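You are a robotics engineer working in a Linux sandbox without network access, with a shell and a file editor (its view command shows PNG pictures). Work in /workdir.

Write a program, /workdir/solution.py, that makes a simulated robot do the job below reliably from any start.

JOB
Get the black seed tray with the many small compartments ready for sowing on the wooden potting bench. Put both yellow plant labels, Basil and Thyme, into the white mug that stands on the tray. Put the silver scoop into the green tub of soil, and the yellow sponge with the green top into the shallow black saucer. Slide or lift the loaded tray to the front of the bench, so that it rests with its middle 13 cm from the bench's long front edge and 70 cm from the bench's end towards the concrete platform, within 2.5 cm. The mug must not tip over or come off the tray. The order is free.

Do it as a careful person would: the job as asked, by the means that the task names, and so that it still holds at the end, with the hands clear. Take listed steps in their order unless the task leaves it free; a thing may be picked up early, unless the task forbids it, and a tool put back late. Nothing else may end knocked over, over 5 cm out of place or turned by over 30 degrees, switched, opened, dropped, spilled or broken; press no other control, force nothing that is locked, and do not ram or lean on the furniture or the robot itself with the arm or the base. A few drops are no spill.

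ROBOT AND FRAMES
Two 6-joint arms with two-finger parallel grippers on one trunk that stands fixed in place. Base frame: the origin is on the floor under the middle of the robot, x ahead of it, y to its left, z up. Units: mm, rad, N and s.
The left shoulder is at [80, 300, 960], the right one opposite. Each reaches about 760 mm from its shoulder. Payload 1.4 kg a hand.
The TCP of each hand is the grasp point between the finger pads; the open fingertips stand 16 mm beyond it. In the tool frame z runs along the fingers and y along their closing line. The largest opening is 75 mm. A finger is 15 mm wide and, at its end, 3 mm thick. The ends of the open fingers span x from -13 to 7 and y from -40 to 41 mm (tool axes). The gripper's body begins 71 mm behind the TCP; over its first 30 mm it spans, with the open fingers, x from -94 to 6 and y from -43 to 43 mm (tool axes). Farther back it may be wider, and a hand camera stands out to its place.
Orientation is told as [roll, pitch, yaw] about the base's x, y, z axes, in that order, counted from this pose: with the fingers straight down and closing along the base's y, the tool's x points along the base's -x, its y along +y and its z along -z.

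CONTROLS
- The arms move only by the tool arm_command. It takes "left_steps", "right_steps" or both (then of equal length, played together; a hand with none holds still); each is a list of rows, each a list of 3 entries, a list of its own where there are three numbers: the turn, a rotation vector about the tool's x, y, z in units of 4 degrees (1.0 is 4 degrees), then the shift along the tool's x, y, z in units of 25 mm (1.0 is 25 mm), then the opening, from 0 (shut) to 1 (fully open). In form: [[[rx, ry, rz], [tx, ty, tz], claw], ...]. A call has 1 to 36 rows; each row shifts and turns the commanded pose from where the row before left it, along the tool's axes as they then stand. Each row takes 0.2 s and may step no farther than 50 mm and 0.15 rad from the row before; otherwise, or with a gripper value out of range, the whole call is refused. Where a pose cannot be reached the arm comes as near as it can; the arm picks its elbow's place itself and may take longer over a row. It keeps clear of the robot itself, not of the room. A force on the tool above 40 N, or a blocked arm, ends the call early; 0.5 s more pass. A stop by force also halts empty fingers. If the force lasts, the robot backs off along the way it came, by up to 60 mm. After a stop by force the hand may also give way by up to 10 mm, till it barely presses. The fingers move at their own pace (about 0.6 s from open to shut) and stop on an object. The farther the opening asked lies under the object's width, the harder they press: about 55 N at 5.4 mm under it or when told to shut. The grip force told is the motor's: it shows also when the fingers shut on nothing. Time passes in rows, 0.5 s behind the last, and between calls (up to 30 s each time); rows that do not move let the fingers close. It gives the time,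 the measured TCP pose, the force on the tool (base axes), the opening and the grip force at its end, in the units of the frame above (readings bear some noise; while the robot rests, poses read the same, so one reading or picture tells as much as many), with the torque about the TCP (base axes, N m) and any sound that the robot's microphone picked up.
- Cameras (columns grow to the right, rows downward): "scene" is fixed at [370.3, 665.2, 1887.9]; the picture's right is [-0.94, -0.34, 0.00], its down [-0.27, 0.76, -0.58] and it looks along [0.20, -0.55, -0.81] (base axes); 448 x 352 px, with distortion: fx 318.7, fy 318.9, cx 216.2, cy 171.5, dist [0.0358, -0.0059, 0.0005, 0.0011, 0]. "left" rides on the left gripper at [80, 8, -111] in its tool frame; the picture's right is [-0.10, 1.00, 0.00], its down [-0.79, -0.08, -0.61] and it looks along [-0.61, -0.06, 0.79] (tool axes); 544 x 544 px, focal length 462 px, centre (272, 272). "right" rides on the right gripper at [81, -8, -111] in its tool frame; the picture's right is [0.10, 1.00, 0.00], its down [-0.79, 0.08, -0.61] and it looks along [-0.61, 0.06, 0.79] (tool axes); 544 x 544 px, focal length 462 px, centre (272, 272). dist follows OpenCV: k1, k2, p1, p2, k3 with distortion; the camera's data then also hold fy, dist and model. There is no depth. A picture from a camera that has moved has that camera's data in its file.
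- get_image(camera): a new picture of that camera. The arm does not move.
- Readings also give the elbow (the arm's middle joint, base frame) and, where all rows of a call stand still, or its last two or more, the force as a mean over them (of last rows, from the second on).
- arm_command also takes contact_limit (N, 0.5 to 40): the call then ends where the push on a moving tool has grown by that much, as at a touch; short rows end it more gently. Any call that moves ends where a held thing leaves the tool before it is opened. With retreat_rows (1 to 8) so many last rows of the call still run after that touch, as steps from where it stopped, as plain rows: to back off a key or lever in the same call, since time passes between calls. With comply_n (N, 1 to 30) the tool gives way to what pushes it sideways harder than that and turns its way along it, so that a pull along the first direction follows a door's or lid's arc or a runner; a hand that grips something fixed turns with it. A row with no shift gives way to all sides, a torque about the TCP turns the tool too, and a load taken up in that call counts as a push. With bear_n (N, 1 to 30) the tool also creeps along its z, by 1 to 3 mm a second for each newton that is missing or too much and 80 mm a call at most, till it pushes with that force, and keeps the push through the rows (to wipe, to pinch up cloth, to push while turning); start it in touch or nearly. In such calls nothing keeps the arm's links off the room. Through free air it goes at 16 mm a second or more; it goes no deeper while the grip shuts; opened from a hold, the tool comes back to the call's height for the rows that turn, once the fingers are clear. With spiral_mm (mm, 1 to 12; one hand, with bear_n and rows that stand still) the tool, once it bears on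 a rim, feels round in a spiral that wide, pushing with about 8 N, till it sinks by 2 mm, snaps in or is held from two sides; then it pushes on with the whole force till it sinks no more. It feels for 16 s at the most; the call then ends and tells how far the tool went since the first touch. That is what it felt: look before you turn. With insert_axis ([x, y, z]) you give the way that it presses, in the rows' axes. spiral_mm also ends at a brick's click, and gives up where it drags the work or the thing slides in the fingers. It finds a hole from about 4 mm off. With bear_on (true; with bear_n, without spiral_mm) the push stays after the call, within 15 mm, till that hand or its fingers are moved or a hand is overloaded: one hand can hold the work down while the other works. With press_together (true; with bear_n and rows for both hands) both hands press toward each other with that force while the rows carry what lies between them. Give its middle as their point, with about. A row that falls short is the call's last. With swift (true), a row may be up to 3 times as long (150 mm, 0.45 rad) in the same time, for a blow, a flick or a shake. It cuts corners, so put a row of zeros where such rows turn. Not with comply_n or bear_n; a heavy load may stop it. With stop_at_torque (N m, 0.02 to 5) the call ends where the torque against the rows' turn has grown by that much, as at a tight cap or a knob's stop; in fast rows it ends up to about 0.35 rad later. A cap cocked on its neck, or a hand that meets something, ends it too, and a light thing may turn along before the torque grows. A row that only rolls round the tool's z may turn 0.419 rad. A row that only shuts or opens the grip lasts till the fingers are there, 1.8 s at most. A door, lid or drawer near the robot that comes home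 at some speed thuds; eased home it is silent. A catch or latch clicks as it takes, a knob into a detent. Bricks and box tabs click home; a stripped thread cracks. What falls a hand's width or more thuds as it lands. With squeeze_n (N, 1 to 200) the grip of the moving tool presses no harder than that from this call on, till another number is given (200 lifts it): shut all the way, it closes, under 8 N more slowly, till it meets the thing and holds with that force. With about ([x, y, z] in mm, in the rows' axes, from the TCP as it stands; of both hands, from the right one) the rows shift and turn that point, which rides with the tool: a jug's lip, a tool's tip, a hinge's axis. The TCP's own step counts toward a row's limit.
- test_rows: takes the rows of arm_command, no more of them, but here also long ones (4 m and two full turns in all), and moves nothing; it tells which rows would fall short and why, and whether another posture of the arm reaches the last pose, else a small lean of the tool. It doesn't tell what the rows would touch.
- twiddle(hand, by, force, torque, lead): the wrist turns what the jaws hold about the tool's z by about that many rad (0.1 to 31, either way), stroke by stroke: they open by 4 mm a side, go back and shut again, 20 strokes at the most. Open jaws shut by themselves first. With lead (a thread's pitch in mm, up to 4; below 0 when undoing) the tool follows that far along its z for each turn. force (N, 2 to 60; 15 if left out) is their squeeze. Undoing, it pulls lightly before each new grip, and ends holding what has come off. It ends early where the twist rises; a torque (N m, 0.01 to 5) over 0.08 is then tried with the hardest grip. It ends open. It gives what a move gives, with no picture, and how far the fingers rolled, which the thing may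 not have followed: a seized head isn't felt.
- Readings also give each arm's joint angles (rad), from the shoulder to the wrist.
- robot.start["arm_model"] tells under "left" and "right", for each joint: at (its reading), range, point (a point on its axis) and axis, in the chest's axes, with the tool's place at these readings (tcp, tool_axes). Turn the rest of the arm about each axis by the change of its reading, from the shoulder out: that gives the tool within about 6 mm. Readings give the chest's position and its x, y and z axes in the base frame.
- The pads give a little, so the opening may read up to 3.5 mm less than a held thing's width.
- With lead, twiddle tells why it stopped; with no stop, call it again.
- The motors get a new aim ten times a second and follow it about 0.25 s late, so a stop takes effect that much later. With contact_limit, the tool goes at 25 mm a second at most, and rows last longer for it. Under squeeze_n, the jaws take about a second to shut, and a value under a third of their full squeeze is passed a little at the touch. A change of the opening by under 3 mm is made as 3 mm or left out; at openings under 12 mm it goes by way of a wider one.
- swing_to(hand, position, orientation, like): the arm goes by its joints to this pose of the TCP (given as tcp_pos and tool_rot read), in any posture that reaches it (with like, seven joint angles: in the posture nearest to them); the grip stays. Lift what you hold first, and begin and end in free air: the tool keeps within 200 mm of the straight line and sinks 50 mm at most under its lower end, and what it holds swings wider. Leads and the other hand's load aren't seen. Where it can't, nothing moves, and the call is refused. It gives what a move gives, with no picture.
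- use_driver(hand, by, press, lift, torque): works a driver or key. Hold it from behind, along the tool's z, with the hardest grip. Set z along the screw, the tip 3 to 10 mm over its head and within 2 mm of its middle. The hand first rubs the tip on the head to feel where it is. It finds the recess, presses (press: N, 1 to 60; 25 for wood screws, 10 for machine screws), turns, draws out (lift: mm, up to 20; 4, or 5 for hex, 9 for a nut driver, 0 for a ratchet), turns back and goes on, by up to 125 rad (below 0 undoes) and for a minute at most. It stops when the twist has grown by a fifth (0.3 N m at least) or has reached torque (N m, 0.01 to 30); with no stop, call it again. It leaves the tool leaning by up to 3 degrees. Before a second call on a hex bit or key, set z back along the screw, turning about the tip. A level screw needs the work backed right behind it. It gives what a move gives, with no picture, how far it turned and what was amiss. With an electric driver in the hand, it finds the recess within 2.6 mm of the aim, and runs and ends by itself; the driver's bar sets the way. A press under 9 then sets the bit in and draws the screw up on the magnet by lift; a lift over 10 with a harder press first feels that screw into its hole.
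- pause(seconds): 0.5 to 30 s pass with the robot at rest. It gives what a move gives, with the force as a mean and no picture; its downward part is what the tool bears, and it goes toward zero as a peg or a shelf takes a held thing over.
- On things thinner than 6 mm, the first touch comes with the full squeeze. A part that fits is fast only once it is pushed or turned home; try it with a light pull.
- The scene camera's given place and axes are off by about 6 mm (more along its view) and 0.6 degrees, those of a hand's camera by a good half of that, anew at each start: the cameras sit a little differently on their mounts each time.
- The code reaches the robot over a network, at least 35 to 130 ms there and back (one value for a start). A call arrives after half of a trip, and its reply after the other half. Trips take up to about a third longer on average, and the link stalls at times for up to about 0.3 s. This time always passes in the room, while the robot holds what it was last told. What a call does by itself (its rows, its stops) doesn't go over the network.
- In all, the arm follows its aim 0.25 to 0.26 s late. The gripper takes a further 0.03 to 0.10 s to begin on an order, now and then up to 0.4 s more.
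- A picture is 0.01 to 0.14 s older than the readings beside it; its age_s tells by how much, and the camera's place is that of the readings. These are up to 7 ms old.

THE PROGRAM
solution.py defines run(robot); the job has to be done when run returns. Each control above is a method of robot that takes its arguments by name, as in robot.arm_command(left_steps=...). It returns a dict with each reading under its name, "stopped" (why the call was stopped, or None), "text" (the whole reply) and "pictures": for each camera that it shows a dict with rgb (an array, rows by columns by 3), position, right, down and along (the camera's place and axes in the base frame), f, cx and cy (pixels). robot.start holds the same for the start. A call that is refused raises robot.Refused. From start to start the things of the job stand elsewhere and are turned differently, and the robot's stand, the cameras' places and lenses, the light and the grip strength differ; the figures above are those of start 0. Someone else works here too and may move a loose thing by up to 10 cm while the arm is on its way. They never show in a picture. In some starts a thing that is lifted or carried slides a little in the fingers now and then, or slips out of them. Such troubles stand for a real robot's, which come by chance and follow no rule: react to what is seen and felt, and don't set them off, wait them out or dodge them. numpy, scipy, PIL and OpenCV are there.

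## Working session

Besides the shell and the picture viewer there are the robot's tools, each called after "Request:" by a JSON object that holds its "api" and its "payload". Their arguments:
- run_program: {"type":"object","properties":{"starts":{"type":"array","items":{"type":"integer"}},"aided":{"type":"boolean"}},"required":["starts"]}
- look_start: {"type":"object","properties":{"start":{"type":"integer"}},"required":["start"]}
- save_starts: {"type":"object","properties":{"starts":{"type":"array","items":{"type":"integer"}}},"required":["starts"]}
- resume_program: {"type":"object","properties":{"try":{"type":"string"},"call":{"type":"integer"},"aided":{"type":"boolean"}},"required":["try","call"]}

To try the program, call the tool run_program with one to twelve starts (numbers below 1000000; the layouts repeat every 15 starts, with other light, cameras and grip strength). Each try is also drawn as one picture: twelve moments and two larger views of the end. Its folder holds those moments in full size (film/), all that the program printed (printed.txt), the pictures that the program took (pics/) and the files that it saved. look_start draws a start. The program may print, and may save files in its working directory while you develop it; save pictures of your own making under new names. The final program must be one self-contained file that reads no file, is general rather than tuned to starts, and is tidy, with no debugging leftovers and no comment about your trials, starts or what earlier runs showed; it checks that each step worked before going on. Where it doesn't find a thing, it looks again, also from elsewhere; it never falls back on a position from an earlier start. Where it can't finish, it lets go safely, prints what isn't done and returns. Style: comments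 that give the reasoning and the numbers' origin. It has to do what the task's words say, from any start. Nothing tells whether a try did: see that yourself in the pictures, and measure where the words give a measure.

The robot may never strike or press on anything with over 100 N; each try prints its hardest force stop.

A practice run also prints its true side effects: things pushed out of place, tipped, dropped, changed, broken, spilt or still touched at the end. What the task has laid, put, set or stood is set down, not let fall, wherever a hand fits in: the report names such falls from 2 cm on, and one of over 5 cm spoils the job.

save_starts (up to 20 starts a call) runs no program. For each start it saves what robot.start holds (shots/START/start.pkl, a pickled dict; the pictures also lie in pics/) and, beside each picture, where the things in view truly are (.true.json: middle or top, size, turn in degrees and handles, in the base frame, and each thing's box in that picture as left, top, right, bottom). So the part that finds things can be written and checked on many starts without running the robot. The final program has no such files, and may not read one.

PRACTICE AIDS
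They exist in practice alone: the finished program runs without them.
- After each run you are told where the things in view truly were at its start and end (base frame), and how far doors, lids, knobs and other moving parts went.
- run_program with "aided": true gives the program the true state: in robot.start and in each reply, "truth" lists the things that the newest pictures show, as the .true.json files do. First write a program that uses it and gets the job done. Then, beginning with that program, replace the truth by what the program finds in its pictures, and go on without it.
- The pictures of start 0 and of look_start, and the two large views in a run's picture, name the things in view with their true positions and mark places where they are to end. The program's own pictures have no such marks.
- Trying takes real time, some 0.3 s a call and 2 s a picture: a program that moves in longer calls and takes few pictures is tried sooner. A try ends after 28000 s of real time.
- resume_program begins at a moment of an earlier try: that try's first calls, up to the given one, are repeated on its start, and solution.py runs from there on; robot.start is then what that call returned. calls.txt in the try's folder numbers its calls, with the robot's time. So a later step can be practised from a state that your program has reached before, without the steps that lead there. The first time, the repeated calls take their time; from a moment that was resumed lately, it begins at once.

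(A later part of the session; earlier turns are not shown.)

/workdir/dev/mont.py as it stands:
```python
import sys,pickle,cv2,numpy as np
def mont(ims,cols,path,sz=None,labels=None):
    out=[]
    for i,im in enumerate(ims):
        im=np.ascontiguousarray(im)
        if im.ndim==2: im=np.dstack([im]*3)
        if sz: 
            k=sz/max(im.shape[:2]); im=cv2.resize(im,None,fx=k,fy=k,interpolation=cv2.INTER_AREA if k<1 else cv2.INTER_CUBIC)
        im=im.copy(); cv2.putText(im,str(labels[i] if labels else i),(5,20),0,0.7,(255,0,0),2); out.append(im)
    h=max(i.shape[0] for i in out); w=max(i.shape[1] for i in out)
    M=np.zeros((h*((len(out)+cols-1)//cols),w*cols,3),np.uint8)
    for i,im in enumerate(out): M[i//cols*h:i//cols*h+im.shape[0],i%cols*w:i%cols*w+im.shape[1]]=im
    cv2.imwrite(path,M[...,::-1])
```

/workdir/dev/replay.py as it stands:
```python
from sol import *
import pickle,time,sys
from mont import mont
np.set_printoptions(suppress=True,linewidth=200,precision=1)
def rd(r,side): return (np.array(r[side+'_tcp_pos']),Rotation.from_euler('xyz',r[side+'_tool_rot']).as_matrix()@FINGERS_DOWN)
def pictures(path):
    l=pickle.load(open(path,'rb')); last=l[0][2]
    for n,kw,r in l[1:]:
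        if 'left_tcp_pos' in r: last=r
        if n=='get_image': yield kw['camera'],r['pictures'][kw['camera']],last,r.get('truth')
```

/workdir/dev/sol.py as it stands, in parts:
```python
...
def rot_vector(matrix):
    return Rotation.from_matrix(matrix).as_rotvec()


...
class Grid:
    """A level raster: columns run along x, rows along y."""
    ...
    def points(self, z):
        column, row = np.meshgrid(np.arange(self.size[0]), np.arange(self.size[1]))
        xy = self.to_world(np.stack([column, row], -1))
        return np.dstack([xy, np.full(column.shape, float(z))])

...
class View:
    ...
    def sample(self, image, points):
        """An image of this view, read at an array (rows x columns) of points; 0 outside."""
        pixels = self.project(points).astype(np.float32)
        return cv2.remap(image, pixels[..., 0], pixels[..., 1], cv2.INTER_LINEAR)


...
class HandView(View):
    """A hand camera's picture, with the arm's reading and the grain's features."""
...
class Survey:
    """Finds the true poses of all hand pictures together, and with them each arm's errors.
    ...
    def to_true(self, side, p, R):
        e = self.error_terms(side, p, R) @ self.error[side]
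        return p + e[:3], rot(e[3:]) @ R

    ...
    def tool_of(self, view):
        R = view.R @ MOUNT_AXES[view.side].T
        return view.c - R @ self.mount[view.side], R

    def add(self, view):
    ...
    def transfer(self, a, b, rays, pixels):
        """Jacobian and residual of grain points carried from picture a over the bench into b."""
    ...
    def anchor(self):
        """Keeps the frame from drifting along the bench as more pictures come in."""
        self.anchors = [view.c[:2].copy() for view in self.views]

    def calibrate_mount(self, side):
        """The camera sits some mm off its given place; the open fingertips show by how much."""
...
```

Request:
{"api": "run_program", "payload": {"starts": [15,16,17,18,19,20,21,22], "aided": true}}

```text
start 15: the program ran to its end; ended at 120 s after 52 calls; force stops 0; side effects: none; picture: runs/007_start15/film.png
truly, at the start (base frame, mm): plant label middle [510.0, -170.0, 883.0], turned 0.0 degrees; enamel mug middle [601.0, 26.0, 970.0], turned 0.0 degrees; plant label middle [495.0, -239.0, 881.0], turned 7.0 degrees; soil scoop middle [495.0, 390.0, 901.0], turned 90.0 degrees; green soil tub middle [683.0, 428.0, 926.0], turned -93.0 degrees; sponge middle [623.0, -177.0, 896.0]; black pot saucer middle [658.0, -400.0, 892.0], turned -89.0 degrees; seed tray middle [606.0, 71.0, 905.0], turned 6.0 degrees; potting bench top top [760.0, -130.0, 880.0], turned -90.0 degrees; hand brush middle [540.0, -550.0, 919.0], turned -88.0 degrees; left potting bench drawer middle [680.0, 193.0, 741.0], slid to 0.0 (shut 0.0, open 385.0); right potting bench drawer middle [680.0, -452.0, 741.0], slid to -0.0 (shut 0.0, open 385.0)
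truly, at the end (base frame, mm): plant label middle [510.0, -170.0, 883.0], turned 0.0 degrees; enamel mug middle [601.0, 26.0, 970.0], turned 0.0 degrees; plant label middle [495.0, -239.0, 881.0], turned 7.0 degrees; soil scoop middle [495.0, 390.0, 901.0], turned 90.0 degrees; green soil tub middle [683.0, 428.0, 926.0], turned -93.0 degrees; sponge middle [623.0, -177.0, 896.0]; black pot saucer middle [658.0, -400.0, 892.0], turned -89.0 degrees; seed tray middle [606.0, 71.0, 905.0], turned 6.0 degrees; potting bench top top [760.0, -130.0, 880.0], turned -90.0 degrees; hand brush middle [540.0, -550.0, 919.0], turned -88.0 degrees
truly, parts that move: left potting bench drawer slides from 0 (shut) to 385 (open) mm: 0 at the start, 0 to 0 on the way, 0 at the end; right potting bench drawer slides from 0 (shut) to 385 (open) mm: -0 at the start, -0 to -0 on the way, -0 at the end; desk fan speed dial turns from 0 (shut) to 120 (open) degrees: 0 at the start, 0 to 0 on the way, 0 at the end

start 16: the program ran to its end; ended at 120 s after 52 calls; force stops 0; side effects: none; picture: runs/007_start16/film.png
truly, at the start (base frame, mm): plant label middle [560.0, -170.0, 881.0], turned 0.0 degrees; enamel mug middle [627.0, 48.0, 970.0], turned 0.0 degrees; plant label middle [546.0, -234.0, 882.0], turned -19.0 degrees; soil scoop middle [529.0, 387.0, 901.0], turned 89.0 degrees; green soil tub middle [700.0, 410.0, 926.0], turned 0.0 degrees; sponge middle [666.0, -98.0, 896.0]; black pot saucer middle [713.0, -425.0, 892.0], turned -82.0 degrees; seed tray middle [632.0, 93.0, 905.0], turned 6.0 degrees; potting bench top top [810.0, -130.0, 880.0], turned -90.0 degrees; hand brush middle [590.0, -550.0, 919.0], turned -88.0 degrees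; left potting bench drawer middle [730.0, 193.0, 741.0], slid to 0.0 (shut 0.0, open 385.0); right potting bench drawer middle [730.0, -452.0, 741.0], slid to -0.0 (shut 0.0, open 385.0)
truly, at the end (base frame, mm): plant label middle [560.0, -170.0, 881.0], turned 0.0 degrees; enamel mug middle [627.0, 48.0, 970.0], turned 0.0 degrees; plant label middle [546.0, -234.0, 882.0], turned -19.0 degrees; soil scoop middle [529.0, 387.0, 901.0], turned 89.0 degrees; green soil tub middle [700.0, 410.0, 926.0], turned 0.0 degrees; sponge middle [666.0, -98.0, 896.0]; black pot saucer middle [713.0, -425.0, 892.0], turned -82.0 degrees; seed tray middle [632.0, 93.0, 905.0], turned 6.0 degrees; potting bench top top [810.0, -130.0, 880.0], turned -90.0 degrees; hand brush middle [590.0, -550.0, 919.0], turned -88.0 degrees
truly, parts that move: left potting bench drawer slides from 0 (shut) to 385 (open) mm: 0 at the start, 0 to 0 on the way, 0 at the end; right potting bench drawer slides from 0 (shut) to 385 (open) mm: -0 at the start, -0 to -0 on the way, -0 at the end

start 17: the program ran to its end; ended at 120 s after 52 calls; force stops 0; side effects: none; picture: runs/007_start17/film.png
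truly, at the start (base frame, mm): plant label middle [509.0, -170.0, 883.0], turned -2.0 degrees; enamel mug middle [645.0, 35.0, 970.0], turned 0.0 degrees; plant label middle [520.0, -230.0, 881.0], turned 0.0 degrees; soil scoop middle [487.0, 408.0, 901.0], turned 93.0 degrees; green soil tub middle [680.0, 420.0, 926.0], turned -177.0 degrees; sponge middle [672.0, -164.0, 896.0]; black pot saucer middle [630.0, -350.0, 892.0], turned 0.0 degrees; seed tray middle [650.0, 80.0, 905.0], turned 6.0 degrees; potting bench top top [760.0, -130.0, 880.0], turned -90.0 degrees; hand brush middle [540.0, -550.0, 919.0], turned -88.0 degrees; right potting bench drawer middle [680.0, -452.0, 741.0], slid to -0.0 (shut 0.0, open 385.0); left potting bench drawer middle [680.0, 193.0, 741.0], slid to 0.0 (shut 0.0, open 385.0)
truly, at the end (base frame, mm): plant label middle [509.0, -170.0, 883.0], turned -2.0 degrees; enamel mug middle [645.0, 35.0, 970.0], turned 0.0 degrees; plant label middle [520.0, -230.0, 881.0], turned 0.0 degrees; soil scoop middle [487.0, 408.0, 901.0], turned 93.0 degrees; green soil tub middle [680.0, 420.0, 926.0], turned -177.0 degrees; sponge middle [672.0, -164.0, 896.0]; black pot saucer middle [630.0, -350.0, 892.0], turned 0.0 degrees; seed tray middle [650.0, 80.0, 905.0], turned 6.0 degrees; potting bench top top [760.0, -130.0, 880.0], turned -90.0 degrees; hand brush middle [540.0, -550.0, 919.0], turned -88.0 degrees
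truly, parts that move: right potting bench drawer slides from 0 (shut) to 385 (open) mm: -0 at the start, -0 to -0 on the way, -0 at the end; left potting bench drawer slides from 0 (shut) to 385 (open) mm: 0 at the start, 0 to 0 on the way, 0 at the end

start 18: the program ran to its end; ended at 119 s after 52 calls; force stops 0; side effects: none; picture: runs/007_start18/film.png
truly, at the start (base frame, mm): plant label middle [510.0, -170.0, 882.0], turned 0.0 degrees; enamel mug middle [581.0, 59.0, 970.0], turned 0.0 degrees; plant label middle [491.0, -259.0, 881.0], turned -7.0 degrees; soil scoop middle [481.0, 447.0, 901.0], turned 88.0 degrees; green soil tub middle [667.0, 399.0, 926.0], turned -88.0 degrees; sponge middle [602.0, -130.0, 896.0]; black pot saucer middle [630.0, -350.0, 892.0], turned 0.0 degrees; seed tray middle [586.0, 104.0, 905.0], turned 6.0 degrees; potting bench top top [760.0, -130.0, 880.0], turned -90.0 degrees; hand brush middle [540.0, -550.0, 919.0], turned -88.0 degrees; left potting bench drawer middle [680.0, 193.0, 741.0], slid to 0.0 (shut 0.0, open 385.0); right potting bench drawer middle [680.0, -452.0, 741.0], slid to -0.0 (shut 0.0, open 385.0)
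truly, at the end (base frame, mm): plant label middle [510.0, -170.0, 882.0], turned 0.0 degrees; enamel mug middle [581.0, 59.0, 970.0], turned 0.0 degrees; plant label middle [491.0, -259.0, 881.0], turned -7.0 degrees; soil scoop middle [481.0, 447.0, 901.0], turned 88.0 degrees; green soil tub middle [667.0, 399.0, 926.0], turned -88.0 degrees; sponge middle [602.0, -130.0, 896.0]; black pot saucer middle [630.0, -350.0, 892.0], turned 0.0 degrees; seed tray middle [586.0, 104.0, 905.0], turned 6.0 degrees; potting bench top top [760.0, -130.0, 880.0], turned -90.0 degrees; hand brush middle [540.0, -550.0, 919.0], turned -88.0 degrees
truly, parts that move: left potting bench drawer slides from 0 (shut) to 385 (open) mm: 0 at the start, 0 to 0 on the way, 0 at the end; right potting bench drawer slides from 0 (shut) to 385 (open) mm: -0 at the start, -0 to -0 on the way, -0 at the end; desk fan speed dial turns from 0 (shut) to 120 (open) degrees: 0 at the start, 0 to 0 on the way, 0 at the end

start 19: the program ran to its end; ended at 118 s after 52 calls; force stops 0; side effects: none; picture: runs/007_start19/film.png
truly, at the start (base frame, mm): plant label middle [510.0, -170.0, 881.0], turned 1.0 degrees; enamel mug middle [597.0, 30.0, 970.0], turned 0.0 degrees; plant label middle [494.0, -221.0, 883.0], turned -76.0 degrees; soil scoop middle [487.0, 435.0, 901.0], turned 83.0 degrees; green soil tub middle [650.0, 410.0, 926.0], turned 0.0 degrees; sponge middle [646.0, -126.0, 896.0]; black pot saucer middle [630.0, -350.0, 892.0], turned 0.0 degrees; seed tray middle [602.0, 75.0, 905.0], turned 6.0 degrees; potting bench top top [760.0, -130.0, 880.0], turned -90.0 degrees; hand brush middle [540.0, -550.0, 919.0], turned -88.0 degrees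; right potting bench drawer middle [680.0, -452.0, 741.0], slid to -0.0 (shut 0.0, open 385.0); left potting bench drawer middle [680.0, 193.0, 741.0], slid to 0.0 (shut 0.0, open 385.0)
truly, at the end (base frame, mm): plant label middle [510.0, -170.0, 881.0], turned 1.0 degrees; enamel mug middle [597.0, 30.0, 970.0], turned 0.0 degrees; plant label middle [494.0, -221.0, 883.0], turned -76.0 degrees; soil scoop middle [487.0, 435.0, 901.0], turned 83.0 degrees; green soil tub middle [650.0, 410.0, 926.0], turned 0.0 degrees; sponge middle [646.0, -126.0, 896.0]; black pot saucer middle [630.0, -350.0, 892.0], turned 0.0 degrees; seed tray middle [602.0, 75.0, 905.0], turned 6.0 degrees; potting bench top top [760.0, -130.0, 880.0], turned -90.0 degrees; hand brush middle [540.0, -550.0, 919.0], turned -88.0 degrees
truly, parts that move: right potting bench drawer slides from 0 (shut) to 385 (open) mm: -0 at the start, -0 to -0 on the way, -0 at the end; left potting bench drawer slides from 0 (shut) to 385 (open) mm: 0 at the start, 0 to 0 on the way, 0 at the end; desk fan vanes turns from 0 (shut) to 180 (open) degrees: 0 at the start, 0 to 0 on the way, 0 at the end; desk fan speed dial turns from 0 (shut) to 120 (open) degrees: 0 at the start, 0 to 0 on the way, 0 at the end

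start 20: the program ran to its end; ended at 117 s after 52 calls; force stops 0; side effects: none; picture: runs/007_start20/film.png
truly, at the start (base frame, mm): plant label middle [510.0, -170.0, 883.0], turned 0.0 degrees; enamel mug middle [584.0, 56.0, 970.0], turned 0.0 degrees; plant label middle [503.0, -194.0, 881.0], turned 8.0 degrees; soil scoop middle [495.0, 390.0, 901.0], turned 90.0 degrees; green soil tub middle [657.0, 426.0, 926.0], turned 92.0 degrees; sponge middle [607.0, -197.0, 896.0]; black pot saucer middle [630.0, -350.0, 892.0], turned 0.0 degrees; seed tray middle [589.0, 101.0, 905.0], turned 6.0 degrees; potting bench top top [760.0, -130.0, 880.0], turned -90.0 degrees; hand brush middle [540.0, -550.0, 919.0], turned -88.0 degrees; left potting bench drawer middle [680.0, 193.0, 741.0], slid to 0.0 (shut 0.0, open 385.0); right potting bench drawer middle [680.0, -452.0, 741.0], slid to -0.0 (shut 0.0, open 385.0)
truly, at the end (base frame, mm): plant label middle [510.0, -170.0, 883.0], turned 0.0 degrees; enamel mug middle [584.0, 56.0, 970.0], turned 0.0 degrees; plant label middle [503.0, -194.0, 881.0], turned 8.0 degrees; soil scoop middle [495.0, 390.0, 901.0], turned 90.0 degrees; green soil tub middle [657.0, 426.0, 926.0], turned 92.0 degrees; sponge middle [607.0, -197.0, 896.0]; black pot saucer middle [630.0, -350.0, 892.0], turned 0.0 degrees; seed tray middle [589.0, 101.0, 905.0], turned 6.0 degrees; potting bench top top [760.0, -130.0, 880.0], turned -90.0 degrees; hand brush middle [540.0, -550.0, 919.0], turned -88.0 degrees
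truly, parts that move: left potting bench drawer slides from 0 (shut) to 385 (open) mm: 0 at the start, 0 to 0 on the way, 0 at the end; right potting bench drawer slides from 0 (shut) to 385 (open) mm: -0 at the start, -0 to -0 on the way, -0 at the end; desk fan speed dial turns from 0 (shut) to 120 (open) degrees: 0 at the start, 0 to 0 on the way, 0 at the end; desk fan vanes turns from 0 (shut) to 180 (open) degrees: 0 at the start, 0 to 0 on the way, 0 at the end

start 21: the program ran to its end; ended at 120 s after 52 calls; force stops 0; side effects: none; picture: runs/007_start21/film.png
truly, at the start (base frame, mm): plant label middle [510.0, -270.0, 883.0], turned 0.0 degrees; enamel mug middle [580.0, -66.0, 970.0], turned 0.0 degrees; plant label middle [476.0, -294.0, 881.0], turned -2.0 degrees; soil scoop middle [495.0, 290.0, 901.0], turned 90.0 degrees; green soil tub middle [676.0, 412.0, 926.0], turned -1.0 degrees; sponge middle [693.0, -233.0, 896.0]; black pot saucer middle [630.0, -450.0, 892.0], turned 0.0 degrees; seed tray middle [585.0, -21.0, 905.0], turned 6.0 degrees; potting bench top top [760.0, -230.0, 880.0], turned -90.0 degrees; hand brush middle [540.0, -650.0, 919.0], turned -88.0 degrees; left potting bench drawer middle [680.0, 93.0, 741.0], slid to 0.0 (shut 0.0, open 385.0); right potting bench drawer middle [680.0, -552.0, 741.0], slid to -0.0 (shut 0.0, open 385.0)
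truly, at the end (base frame, mm): plant label middle [510.0, -270.0, 883.0], turned 0.0 degrees; enamel mug middle [580.0, -66.0, 970.0], turned 0.0 degrees; plant label middle [476.0, -294.0, 881.0], turned -2.0 degrees; soil scoop middle [495.0, 290.0, 901.0], turned 90.0 degrees; green soil tub middle [676.0, 412.0, 926.0], turned -1.0 degrees; sponge middle [693.0, -233.0, 896.0]; black pot saucer middle [630.0, -450.0, 892.0], turned 0.0 degrees; seed tray middle [585.0, -21.0, 905.0], turned 6.0 degrees; potting bench top top [760.0, -230.0, 880.0], turned -90.0 degrees; hand brush middle [540.0, -650.0, 919.0], turned -88.0 degrees
truly, parts that move: left potting bench drawer slides from 0 (shut) to 385 (open) mm: 0 at the start, 0 to 0 on the way, 0 at the end; right potting bench drawer slides from 0 (shut) to 385 (open) mm: -0 at the start, -0 to -0 on the way, -0 at the end; small spray bottle trigger turns from 0 (shut) to 20 (open) degrees: -0 at the start, -0 to -0 on the way, -0 at the end

start 22: the program ran to its end; ended at 121 s after 52 calls; force stops 0; side effects: none; picture: runs/007_start22/film.png
truly, at the start (base frame, mm): plant label middle [511.0, -268.0, 883.0], turned 3.0 degrees; enamel mug middle [578.0, -55.0, 970.0], turned 0.0 degrees; plant label middle [494.0, -295.0, 881.0], turned -75.0 degrees; soil scoop middle [479.0, 242.0, 901.0], turned 89.0 degrees; green soil tub middle [665.0, 337.0, 926.0], turned 168.0 degrees; sponge middle [679.0, -244.0, 896.0]; black pot saucer middle [630.0, -450.0, 892.0], turned 0.0 degrees; seed tray middle [583.0, -10.0, 905.0], turned 6.0 degrees; potting bench top top [760.0, -230.0, 880.0], turned -90.0 degrees; hand brush middle [540.0, -650.0, 919.0], turned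 -88.0 degrees; right potting bench drawer middle [680.0, -552.0, 741.0], slid to -0.0 (shut 0.0, open 385.0)
truly, at the end (base frame, mm): plant label middle [511.0, -268.0, 883.0], turned 3.0 degrees; enamel mug middle [578.0, -55.0, 970.0], turned 0.0 degrees; plant label middle [494.0, -295.0, 881.0], turned -75.0 degrees; soil scoop middle [479.0, 242.0, 901.0], turned 89.0 degrees; green soil tub middle [665.0, 337.0, 926.0], turned 168.0 degrees; sponge middle [679.0, -244.0, 896.0]; black pot saucer middle [630.0, -450.0, 892.0], turned 0.0 degrees; seed tray middle [583.0, -10.0, 905.0], turned 6.0 degrees; potting bench top top [760.0, -230.0, 880.0], turned -90.0 degrees; hand brush middle [540.0, -650.0, 919.0], turned -88.0 degrees
truly, parts that move: right potting bench drawer slides from 0 (shut) to 385 (open) mm: -0 at the start, -0 to -0 on the way, -0 at the end; left potting bench drawer slides from 0 (shut) to 385 (open) mm: 0 at the start, 0 to 0 on the way, 0 at the end; small spray bottle trigger turns from 0 (shut) to 20 (open) degrees: -0 at the start, -0 to -0 on the way, -0 at the end
```

Request:
{"api": "run_program", "payload": {"starts": [23,24,25,26,27,28,29], "aided": true}}

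```text
start 23: the program ran to its end; ended at 116 s after 52 calls; force stops 0; side effects: none; picture: runs/008_start23/film.png
truly, at the start (base frame, mm): plant label middle [509.0, -170.0, 883.0], turned -2.0 degrees; enamel mug middle [645.0, 35.0, 970.0], turned 0.0 degrees; plant label middle [520.0, -230.0, 881.0], turned 0.0 degrees; soil scoop middle [495.0, 390.0, 901.0], turned 90.0 degrees; green soil tub middle [650.0, 410.0, 926.0], turned 0.0 degrees; sponge middle [650.0, -200.0, 896.0]; black pot saucer middle [630.0, -350.0, 892.0], turned 0.0 degrees; seed tray middle [650.0, 80.0, 905.0], turned 6.0 degrees; potting bench top top [760.0, -130.0, 880.0], turned -90.0 degrees; left potting bench drawer middle [680.0, 193.0, 741.0], slid to 0.0 (shut 0.0, open 385.0); right potting bench drawer middle [680.0, -452.0, 741.0], slid to -0.0 (shut 0.0, open 385.0)
truly, at the end (base frame, mm): plant label middle [509.0, -170.0, 883.0], turned -2.0 degrees; enamel mug middle [645.0, 35.0, 970.0], turned 0.0 degrees; plant label middle [520.0, -230.0, 881.0], turned 0.0 degrees; soil scoop middle [495.0, 390.0, 901.0], turned 90.0 degrees; green soil tub middle [650.0, 410.0, 926.0], turned 0.0 degrees; sponge middle [650.0, -200.0, 896.0]; black pot saucer middle [630.0, -350.0, 892.0], turned 0.0 degrees; seed tray middle [650.0, 80.0, 905.0], turned 6.0 degrees; potting bench top top [760.0, -130.0, 880.0], turned -90.0 degrees; hand brush middle [540.0, -550.0, 919.0], turned -88.0 degrees
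truly, parts that move: left potting bench drawer slides from 0 (shut) to 385 (open) mm: 0 at the start, 0 to 0 on the way, 0 at the end; right potting bench drawer slides from 0 (shut) to 385 (open) mm: -0 at the start, -0 to -0 on the way, -0 at the end; desk fan vanes turns from 0 (shut) to 180 (open) degrees: 0 at the start, 0 to 0 on the way, 0 at the end

start 24: the program ran to its end; ended at 118 s after 52 calls; force stops 0; side effects: none; picture: runs/008_start24/film.png
truly, at the start (base frame, mm): plant label middle [562.0, -170.0, 883.0], turned 3.0 degrees; enamel mug middle [630.0, 54.0, 970.0], turned 0.0 degrees; plant label middle [545.0, -223.0, 881.0], turned -16.0 degrees; soil scoop middle [545.0, 390.0, 901.0], turned 90.0 degrees; green soil tub middle [710.0, 370.0, 926.0], turned 1.0 degrees; sponge middle [706.0, -110.0, 896.0]; black pot saucer middle [680.0, -350.0, 892.0], turned 0.0 degrees; seed tray middle [635.0, 99.0, 905.0], turned 6.0 degrees; potting bench top top [810.0, -130.0, 880.0], turned -90.0 degrees; hand brush middle [590.0, -550.0, 919.0], turned -88.0 degrees; left potting bench drawer middle [730.0, 193.0, 741.0], slid to 0.0 (shut 0.0, open 385.0); right potting bench drawer middle [730.0, -452.0, 741.0], slid to -0.0 (shut 0.0, open 385.0)
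truly, at the end (base frame, mm): plant label middle [562.0, -170.0, 883.0], turned 3.0 degrees; enamel mug middle [630.0, 54.0, 970.0], turned 0.0 degrees; plant label middle [545.0, -223.0, 881.0], turned -16.0 degrees; soil scoop middle [545.0, 390.0, 901.0], turned 90.0 degrees; green soil tub middle [710.0, 370.0, 926.0], turned 1.0 degrees; sponge middle [706.0, -110.0, 896.0]; black pot saucer middle [680.0, -350.0, 892.0], turned 0.0 degrees; seed tray middle [635.0, 99.0, 905.0], turned 6.0 degrees; potting bench top top [810.0, -130.0, 880.0], turned -90.0 degrees; hand brush middle [590.0, -550.0, 919.0], turned -88.0 degrees
truly, parts that move: left potting bench drawer slides from 0 (shut) to 385 (open) mm: 0 at the start, 0 to 0 on the way, 0 at the end; right potting bench drawer slides from 0 (shut) to 385 (open) mm: -0 at the start, -0 to -0 on the way, -0 at the end

start 25: the program ran to its end; ended at 117 s after 52 calls; force stops 0; side effects: none; picture: runs/008_start25/film.png
truly, at the start (base frame, mm): plant label middle [509.0, -120.0, 883.0], turned -2.0 degrees; enamel mug middle [645.0, 85.0, 970.0], turned 0.0 degrees; plant label middle [520.0, -180.0, 881.0], turned 0.0 degrees; soil scoop middle [495.0, 440.0, 901.0], turned 90.0 degrees; green soil tub middle [650.0, 460.0, 926.0], turned 0.0 degrees; sponge middle [650.0, -150.0, 896.0]; black pot saucer middle [630.0, -300.0, 892.0], turned 0.0 degrees; seed tray middle [650.0, 130.0, 905.0], turned 6.0 degrees; potting bench top top [760.0, -80.0, 880.0], turned -90.0 degrees; hand brush middle [540.0, -500.0, 919.0], turned -88.0 degrees; left potting bench drawer middle [680.0, 243.0, 741.0], slid to 0.0 (shut 0.0, open 385.0); right potting bench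 drawer middle [680.0, -402.0, 741.0], slid to -0.0 (shut 0.0, open 385.0)
truly, at the end (base frame, mm): plant label middle [509.0, -120.0, 883.0], turned -2.0 degrees; enamel mug middle [645.0, 85.0, 970.0], turned 0.0 degrees; plant label middle [520.0, -180.0, 881.0], turned 0.0 degrees; soil scoop middle [495.0, 440.0, 901.0], turned 90.0 degrees; green soil tub middle [650.0, 460.0, 926.0], turned 0.0 degrees; sponge middle [650.0, -150.0, 896.0]; black pot saucer middle [630.0, -300.0, 892.0], turned 0.0 degrees; seed tray middle [650.0, 130.0, 905.0], turned 6.0 degrees; potting bench top top [760.0, -80.0, 880.0], turned -90.0 degrees; hand brush middle [540.0, -500.0, 919.0], turned -88.0 degrees
truly, parts that move: left potting bench drawer slides from 0 (shut) to 385 (open) mm: 0 at the start, 0 to 0 on the way, 0 at the end; right potting bench drawer slides from 0 (shut) to 385 (open) mm: -0 at the start, -0 to -0 on the way, -0 at the end; desk fan speed dial turns from 0 (shut) to 120 (open) degrees: 0 at the start, 0 to 0 on the way, 0 at the end; desk fan vanes turns from 0 (shut) to 180 (open) degrees: 0 at the start, 0 to 0 on the way, 0 at the end

start 26: the program ran to its end; ended at 120 s after 52 calls; force stops 0; side effects: none; picture: runs/008_start26/film.png
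truly, at the start (base frame, mm): plant label middle [510.0, -170.0, 884.0], turned 0.0 degrees; enamel mug middle [595.0, 43.0, 970.0], turned 0.0 degrees; plant label middle [519.0, -202.0, 881.0], turned 6.0 degrees; soil scoop middle [490.0, 443.0, 901.0], turned 86.0 degrees; green soil tub middle [678.0, 423.0, 926.0], turned -179.0 degrees; sponge middle [693.0, -132.0, 896.0]; black pot saucer middle [630.0, -350.0, 892.0], turned 0.0 degrees; seed tray middle [600.0, 88.0, 905.0], turned 6.0 degrees; potting bench top top [760.0, -130.0, 880.0], turned -90.0 degrees; hand brush middle [540.0, -550.0, 919.0], turned -88.0 degrees; left potting bench drawer middle [680.0, 193.0, 741.0], slid to 0.0 (shut 0.0, open 385.0); right potting bench drawer middle [680.0, -452.0, 741.0], slid to -0.0 (shut 0.0, open 385.0)
truly, at the end (base frame, mm): plant label middle [510.0, -170.0, 884.0], turned 0.0 degrees; enamel mug middle [595.0, 43.0, 970.0], turned 0.0 degrees; plant label middle [519.0, -202.0, 881.0], turned 6.0 degrees; soil scoop middle [490.0, 443.0, 901.0], turned 86.0 degrees; green soil tub middle [678.0, 423.0, 926.0], turned -179.0 degrees; sponge middle [693.0, -132.0, 896.0]; black pot saucer middle [630.0, -350.0, 892.0], turned 0.0 degrees; seed tray middle [600.0, 88.0, 905.0], turned 6.0 degrees; potting bench top top [760.0, -130.0, 880.0], turned -90.0 degrees; hand brush middle [540.0, -550.0, 919.0], turned -88.0 degrees
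truly, parts that move: left potting bench drawer slides from 0 (shut) to 385 (open) mm: 0 at the start, 0 to 0 on the way, 0 at the end; right potting bench drawer slides from 0 (shut) to 385 (open) mm: -0 at the start, -0 to -0 on the way, -0 at the end; desk fan vanes turns from 0 (shut) to 180 (open) degrees: 0 at the start, 0 to 0 on the way, 0 at the end

start 27: the program ran to its end; ended at 120 s after 52 calls; force stops 0; side effects: none; picture: runs/008_start27/film.png
truly, at the start (base frame, mm): plant label middle [510.0, -170.0, 883.0], turned 0.0 degrees; enamel mug middle [645.0, 35.0, 970.0], turned 0.0 degrees; plant label middle [552.0, -164.0, 881.0], turned 145.0 degrees; soil scoop middle [496.0, 390.0, 901.0], turned 90.0 degrees; green soil tub middle [658.0, 458.0, 926.0], turned 79.0 degrees; sponge middle [676.0, -192.0, 896.0]; black pot saucer middle [630.0, -350.0, 892.0], turned 0.0 degrees; seed tray middle [650.0, 80.0, 905.0], turned 6.0 degrees; potting bench top top [760.0, -130.0, 880.0], turned -90.0 degrees; hand brush middle [540.0, -550.0, 919.0], turned -88.0 degrees; left potting bench drawer middle [680.0, 193.0, 741.0], slid to 0.0 (shut 0.0, open 385.0); right potting bench drawer middle [680.0, -452.0, 741.0], slid to -0.0 (shut 0.0, open 385.0)
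truly, at the end (base frame, mm): plant label middle [510.0, -170.0, 883.0], turned 0.0 degrees; enamel mug middle [645.0, 35.0, 970.0], turned 0.0 degrees; plant label middle [552.0, -164.0, 881.0], turned 145.0 degrees; soil scoop middle [496.0, 390.0, 901.0], turned 90.0 degrees; green soil tub middle [658.0, 458.0, 926.0], turned 79.0 degrees; sponge middle [676.0, -192.0, 896.0]; black pot saucer middle [630.0, -350.0, 892.0], turned 0.0 degrees; seed tray middle [650.0, 80.0, 905.0], turned 6.0 degrees; potting bench top top [760.0, -130.0, 880.0], turned -90.0 degrees; hand brush middle [540.0, -550.0, 919.0], turned -88.0 degrees
truly, parts that move: left potting bench drawer slides from 0 (shut) to 385 (open) mm: 0 at the start, 0 to 0 on the way, 0 at the end; right potting bench drawer slides from 0 (shut) to 385 (open) mm: -0 at the start, -0 to -0 on the way, -0 at the end; desk fan speed dial turns from 0 (shut) to 120 (open) degrees: 0 at the start, 0 to 0 on the way, 0 at the end; desk fan vanes turns from 0 (shut) to 180 (open) degrees: 0 at the start, 0 to 0 on the way, 0 at the end

start 28: the program ran to its end; ended at 120 s after 52 calls; force stops 0; side effects: none; picture: runs/008_start28/film.png
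truly, at the start (base frame, mm): plant label middle [510.0, -120.0, 883.0], turned 0.0 degrees; enamel mug middle [576.0, 90.0, 970.0], turned 0.0 degrees; plant label middle [494.0, -144.0, 881.0], turned -110.0 degrees; soil scoop middle [491.0, 409.0, 901.0], turned -88.0 degrees; green soil tub middle [664.0, 456.0, 926.0], turned -75.0 degrees; sponge middle [641.0, -93.0, 896.0]; black pot saucer middle [630.0, -300.0, 892.0], turned 0.0 degrees; seed tray middle [581.0, 135.0, 905.0], turned 6.0 degrees; potting bench top top [760.0, -80.0, 880.0], turned -90.0 degrees; left potting bench drawer middle [680.0, 243.0, 741.0], slid to 0.0 (shut 0.0, open 385.0); right potting bench drawer middle [680.0, -402.0, 741.0], slid to -0.0 (shut 0.0, open 385.0)
truly, at the end (base frame, mm): plant label middle [510.0, -120.0, 883.0], turned 0.0 degrees; enamel mug middle [576.0, 90.0, 970.0], turned 0.0 degrees; plant label middle [494.0, -144.0, 881.0], turned -110.0 degrees; soil scoop middle [491.0, 409.0, 901.0], turned -88.0 degrees; green soil tub middle [664.0, 456.0, 926.0], turned -75.0 degrees; sponge middle [641.0, -93.0, 896.0]; black pot saucer middle [630.0, -300.0, 892.0], turned 0.0 degrees; seed tray middle [581.0, 135.0, 905.0], turned 6.0 degrees; potting bench top top [760.0, -80.0, 880.0], turned -90.0 degrees; hand brush middle [540.0, -500.0, 919.0], turned -88.0 degrees
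truly, parts that move: left potting bench drawer slides from 0 (shut) to 385 (open) mm: 0 at the start, 0 to 0 on the way, 0 at the end; right potting bench drawer slides from 0 (shut) to 385 (open) mm: -0 at the start, -0 to -0 on the way, -0 at the end; desk fan speed dial turns from 0 (shut) to 120 (open) degrees: 0 at the start, 0 to 0 on the way, 0 at the end; desk fan vanes turns from 0 (shut) to 180 (open) degrees: 0 at the start, 0 to 0 on the way, 0 at the end

start 29: the program ran to its end; ended at 118 s after 52 calls; force stops 0; side effects: none; picture: runs/008_start29/film.png
truly, at the start (base frame, mm): plant label middle [510.0, -220.0, 882.0], turned -1.0 degrees; enamel mug middle [582.0, -12.0, 970.0], turned 0.0 degrees; plant label middle [531.0, -256.0, 881.0], turned 151.0 degrees; soil scoop middle [500.0, 339.0, 901.0], turned 89.0 degrees; green soil tub middle [663.0, 351.0, 926.0], turned 167.0 degrees; sponge middle [665.0, -195.0, 896.0]; black pot saucer middle [669.0, -416.0, 892.0], turned 176.0 degrees; seed tray middle [587.0, 33.0, 905.0], turned 6.0 degrees; potting bench top top [760.0, -180.0, 880.0], turned -90.0 degrees; left potting bench drawer middle [680.0, 143.0, 741.0], slid to 0.0 (shut 0.0, open 385.0); hand brush middle [540.0, -600.0, 919.0], turned -88.0 degrees; right potting bench drawer middle [680.0, -502.0, 741.0], slid to -0.0 (shut 0.0, open 385.0)
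truly, at the end (base frame, mm): plant label middle [510.0, -220.0, 882.0], turned -1.0 degrees; enamel mug middle [582.0, -12.0, 970.0], turned 0.0 degrees; plant label middle [531.0, -256.0, 881.0], turned 151.0 degrees; soil scoop middle [500.0, 339.0, 901.0], turned 89.0 degrees; green soil tub middle [663.0, 351.0, 926.0], turned 167.0 degrees; sponge middle [665.0, -195.0, 896.0]; black pot saucer middle [669.0, -416.0, 892.0], turned 176.0 degrees; seed tray middle [587.0, 33.0, 905.0], turned 6.0 degrees; potting bench top top [760.0, -180.0, 880.0], turned -90.0 degrees; hand brush middle [540.0, -600.0, 919.0], turned -88.0 degrees
truly, parts that move: left potting bench drawer slides from 0 (shut) to 385 (open) mm: 0 at the start, 0 to 0 on the way, 0 at the end; right potting bench drawer slides from 0 (shut) to 385 (open) mm: -0 at the start, -0 to -0 on the way, -0 at the end; small spray bottle trigger turns from 0 (shut) to 20 (open) degrees: -0 at the start, -0 to -0 on the way, -0 at the end
```

```bash
cd /workdir/dev && rm -f S*.pkl m?.png && cat > t6.py <<'E'
from replay import *
import glob,json
def build(n):
    S=Survey(); tr={}
    path=glob.glob(f'../runs/00[78]_start{n}/log.pkl')[0]
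    for cam,pic,last,truth in pictures(path):
        v=HandView(pic,cam,rd(last,cam),last[cam+'_opening']); S.add(v)
        if len(S.views)%11==0: S.calibrate_mount(cam)
    S.anchor()
    return S
def truth(n):
    t=json.load(open(f'../shots/{n%15}/pics/000_scene.true.json'))['things']; d={}
    for x in t: d.setdefault(x['name'],[]).append(x)
    return d
def load(n): return pickle.load(open(f'S{n}.pkl','rb'))
if __name__=='__main__':
  for n in range(15,30):
    t=time.time(); S=build(n)
    mis=[np.median(np.abs(S.transfer(S.views[i],S.views[j],*p)[1])) for i,j,*p in S.pairs]
    cross=[len(r) for i,j,r,_ in S.pairs if S.views[i].side!=S.views[j].side]
    res=np.array([np.r_[S.tool_of(v)[0]-S.to_true(v.side,*v.reading)[0],np.degrees(rot_vector(S.tool_of(v)[1]@S.to_true(v.side,*v.reading)[1].T))] for v in S.views])
    print(n,'%.1fs'%(time.time()-t),len(S.pairs),'mis %.2f %.2f'%(np.median(mis),max(mis)),len(cross),sum(cross),np.abs(res).max(0),[i for i,v in enumerate(S.views) if not v.located],S.mount['left'],S.mount['right'])
    pickle.dump(S,open(f'S{n}.pkl','wb'))
E
python3 t6.py; cat > t7.py <<'E'
from t6 import *
def ortho(S,G,z=880):
    P=G.points(z); best=np.full(P.shape[:2],1e9); out=np.zeros(P.shape[:2]+(3,),np.uint8)
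    for v in S.views:
        q=((P-v.c)**2).sum(-1)/(v.c[2]-z); m=(v.sample(v.free,P)>0.99)&(q<best)
        out[m]=v.sample(v.rgb,P)[m]; best[m]=q[m]
    return out
if __name__=='__main__':
    ims=[]
    for n in range(15,30):
        S=load(n); c=np.mean([x['centre'] for x in truth(n)['plant label']],0)
        ims.append(ortho(S,Grid(c,100,0.62),882)[::-1])
    mont(ims,5,'a.png',None,list(range(15,30)))
E
python3 t7.py
```

```text
15 5.0s 62 mis 0.18 0.27 19 1000 [0.7 1.2 0.6 0.3 0.2 0.2] [] [  79.7   11.5 -110.5] [  76.1   -6.7 -110.2]
16 5.6s 55 mis 0.22 0.31 18 1010 [0.7 1.1 1.2 0.5 0.3 0.2] [4] [  83.1    8.  -114.5] [  85.7   -8.4 -115.4]
17 5.1s 60 mis 0.18 0.33 19 1330 [0.8 1.  1.1 0.5 0.4 0.2] [16, 17] [  78.2    6.3 -108. ] [  80.    -9.9 -111.2]
18 5.1s 58 mis 0.22 0.31 19 1150 [0.9 1.4 1.7 0.5 0.2 0.2] [4] [  78.2    8.8 -111.1] [  81.6   -8.3 -116.4]
19 4.5s 66 mis 0.15 0.23 25 1714 [0.7 1.1 1.7 0.4 0.2 0.2] [17] [  80.3    8.5 -112.3] [  77.8   -8.1 -110.4]
20 4.6s 57 mis 0.20 0.29 19 1126 [1.3 1.2 2.1 0.4 0.3 0.2] [4, 17] [  80.2    7.7 -109.4] [  79.    -3.5 -113.5]
21 5.4s 67 mis 0.19 0.32 23 1559 [0.9 1.3 1.2 0.4 0.2 0.2] [] [  84.3    9.3 -119.7] [  79.5   -5.3 -111.3]
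22 4.6s 65 mis 0.19 0.29 23 1546 [0.5 0.9 1.5 0.5 0.3 0.2] [] [  79.3   11.8 -115.5] [  81.8   -4.3 -107.1]
23 4.1s 37 mis 0.21 0.31 10 544 [1.1 0.8 0.9 0.4 0.3 0.2] [6, 14, 15, 16, 17] [  78.6    5.1 -111.2] [  82.7   -5.5 -115.2]
24 4.9s 62 mis 0.17 0.28 23 1617 [1.3 1.6 3.2 0.6 0.4 0.2] [4] [  82.3    7.2 -115.7] [  80.1   -7.3 -110.8]
25 3.9s 40 mis 0.19 0.28 11 609 [0.9 1.4 1.  0.5 0.3 0.2] [0, 4, 5] [  82.8    3.2 -114.1] [  81.3   -8.9 -113.2]
26 4.0s 50 mis 0.17 0.25 11 617 [1.1 1.  1.3 0.4 0.2 0.2] [4, 17] [  77.7    8.2 -106. ] [  80.1   -5.7 -114.8]
27 5.0s 68 mis 0.14 0.23 24 1724 [0.8 1.1 1.7 0.7 0.5 0.2] [] [  77.8   11.3 -107.6] [  77.9   -8.6 -113.7]
28 4.9s 62 mis 0.23 0.32 22 1219 [1.  1.6 1.4 0.5 0.3 0.2] [4] [  84.7    5.  -118.1] [  78.3   -6.  -114.2]
29 4.5s 65 mis 0.17 0.27 21 1395 [1.1 1.5 1.7 0.5 0.3 0.2] [] [  83.6    7.4 -114.2] [  81.6   -7.8 -110.1]
```

View /workdir/dev/a.png

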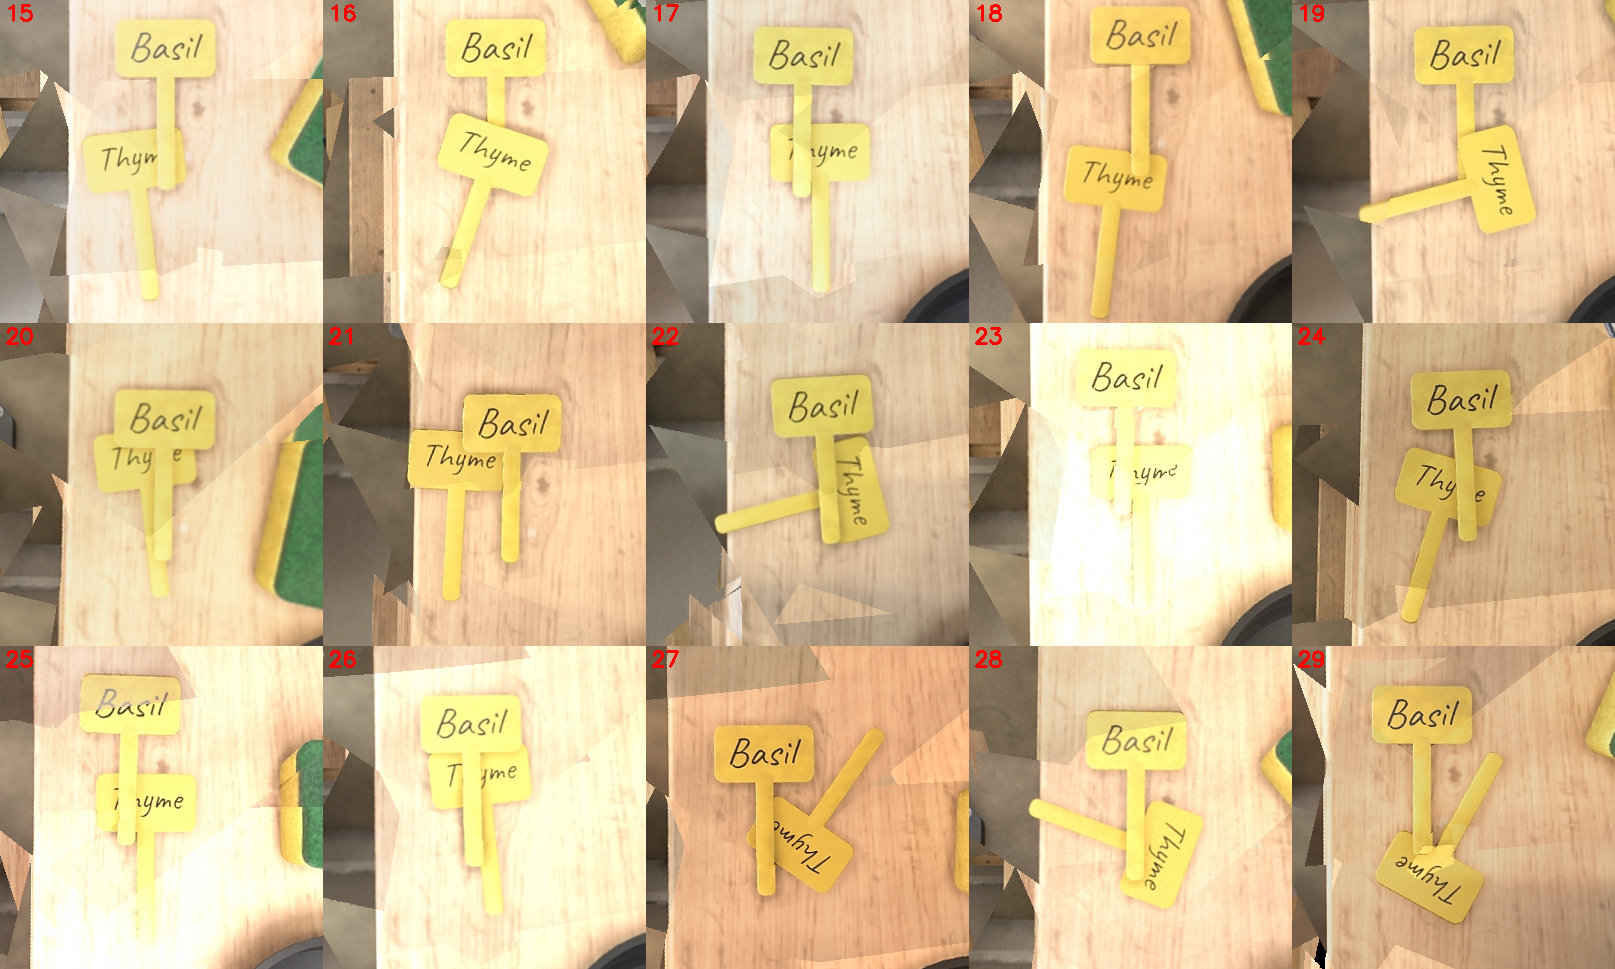

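```bash
cd /workdir/dev && python3 - <<'E'
from t6 import *
S=load(23)
mont([v.rgb for v in S.views],6,'a.png',280,['%d:%d'%(i,len(v.pixels)) for i,v in enumerate(S.views)])
E
```

```text
(no output)
```

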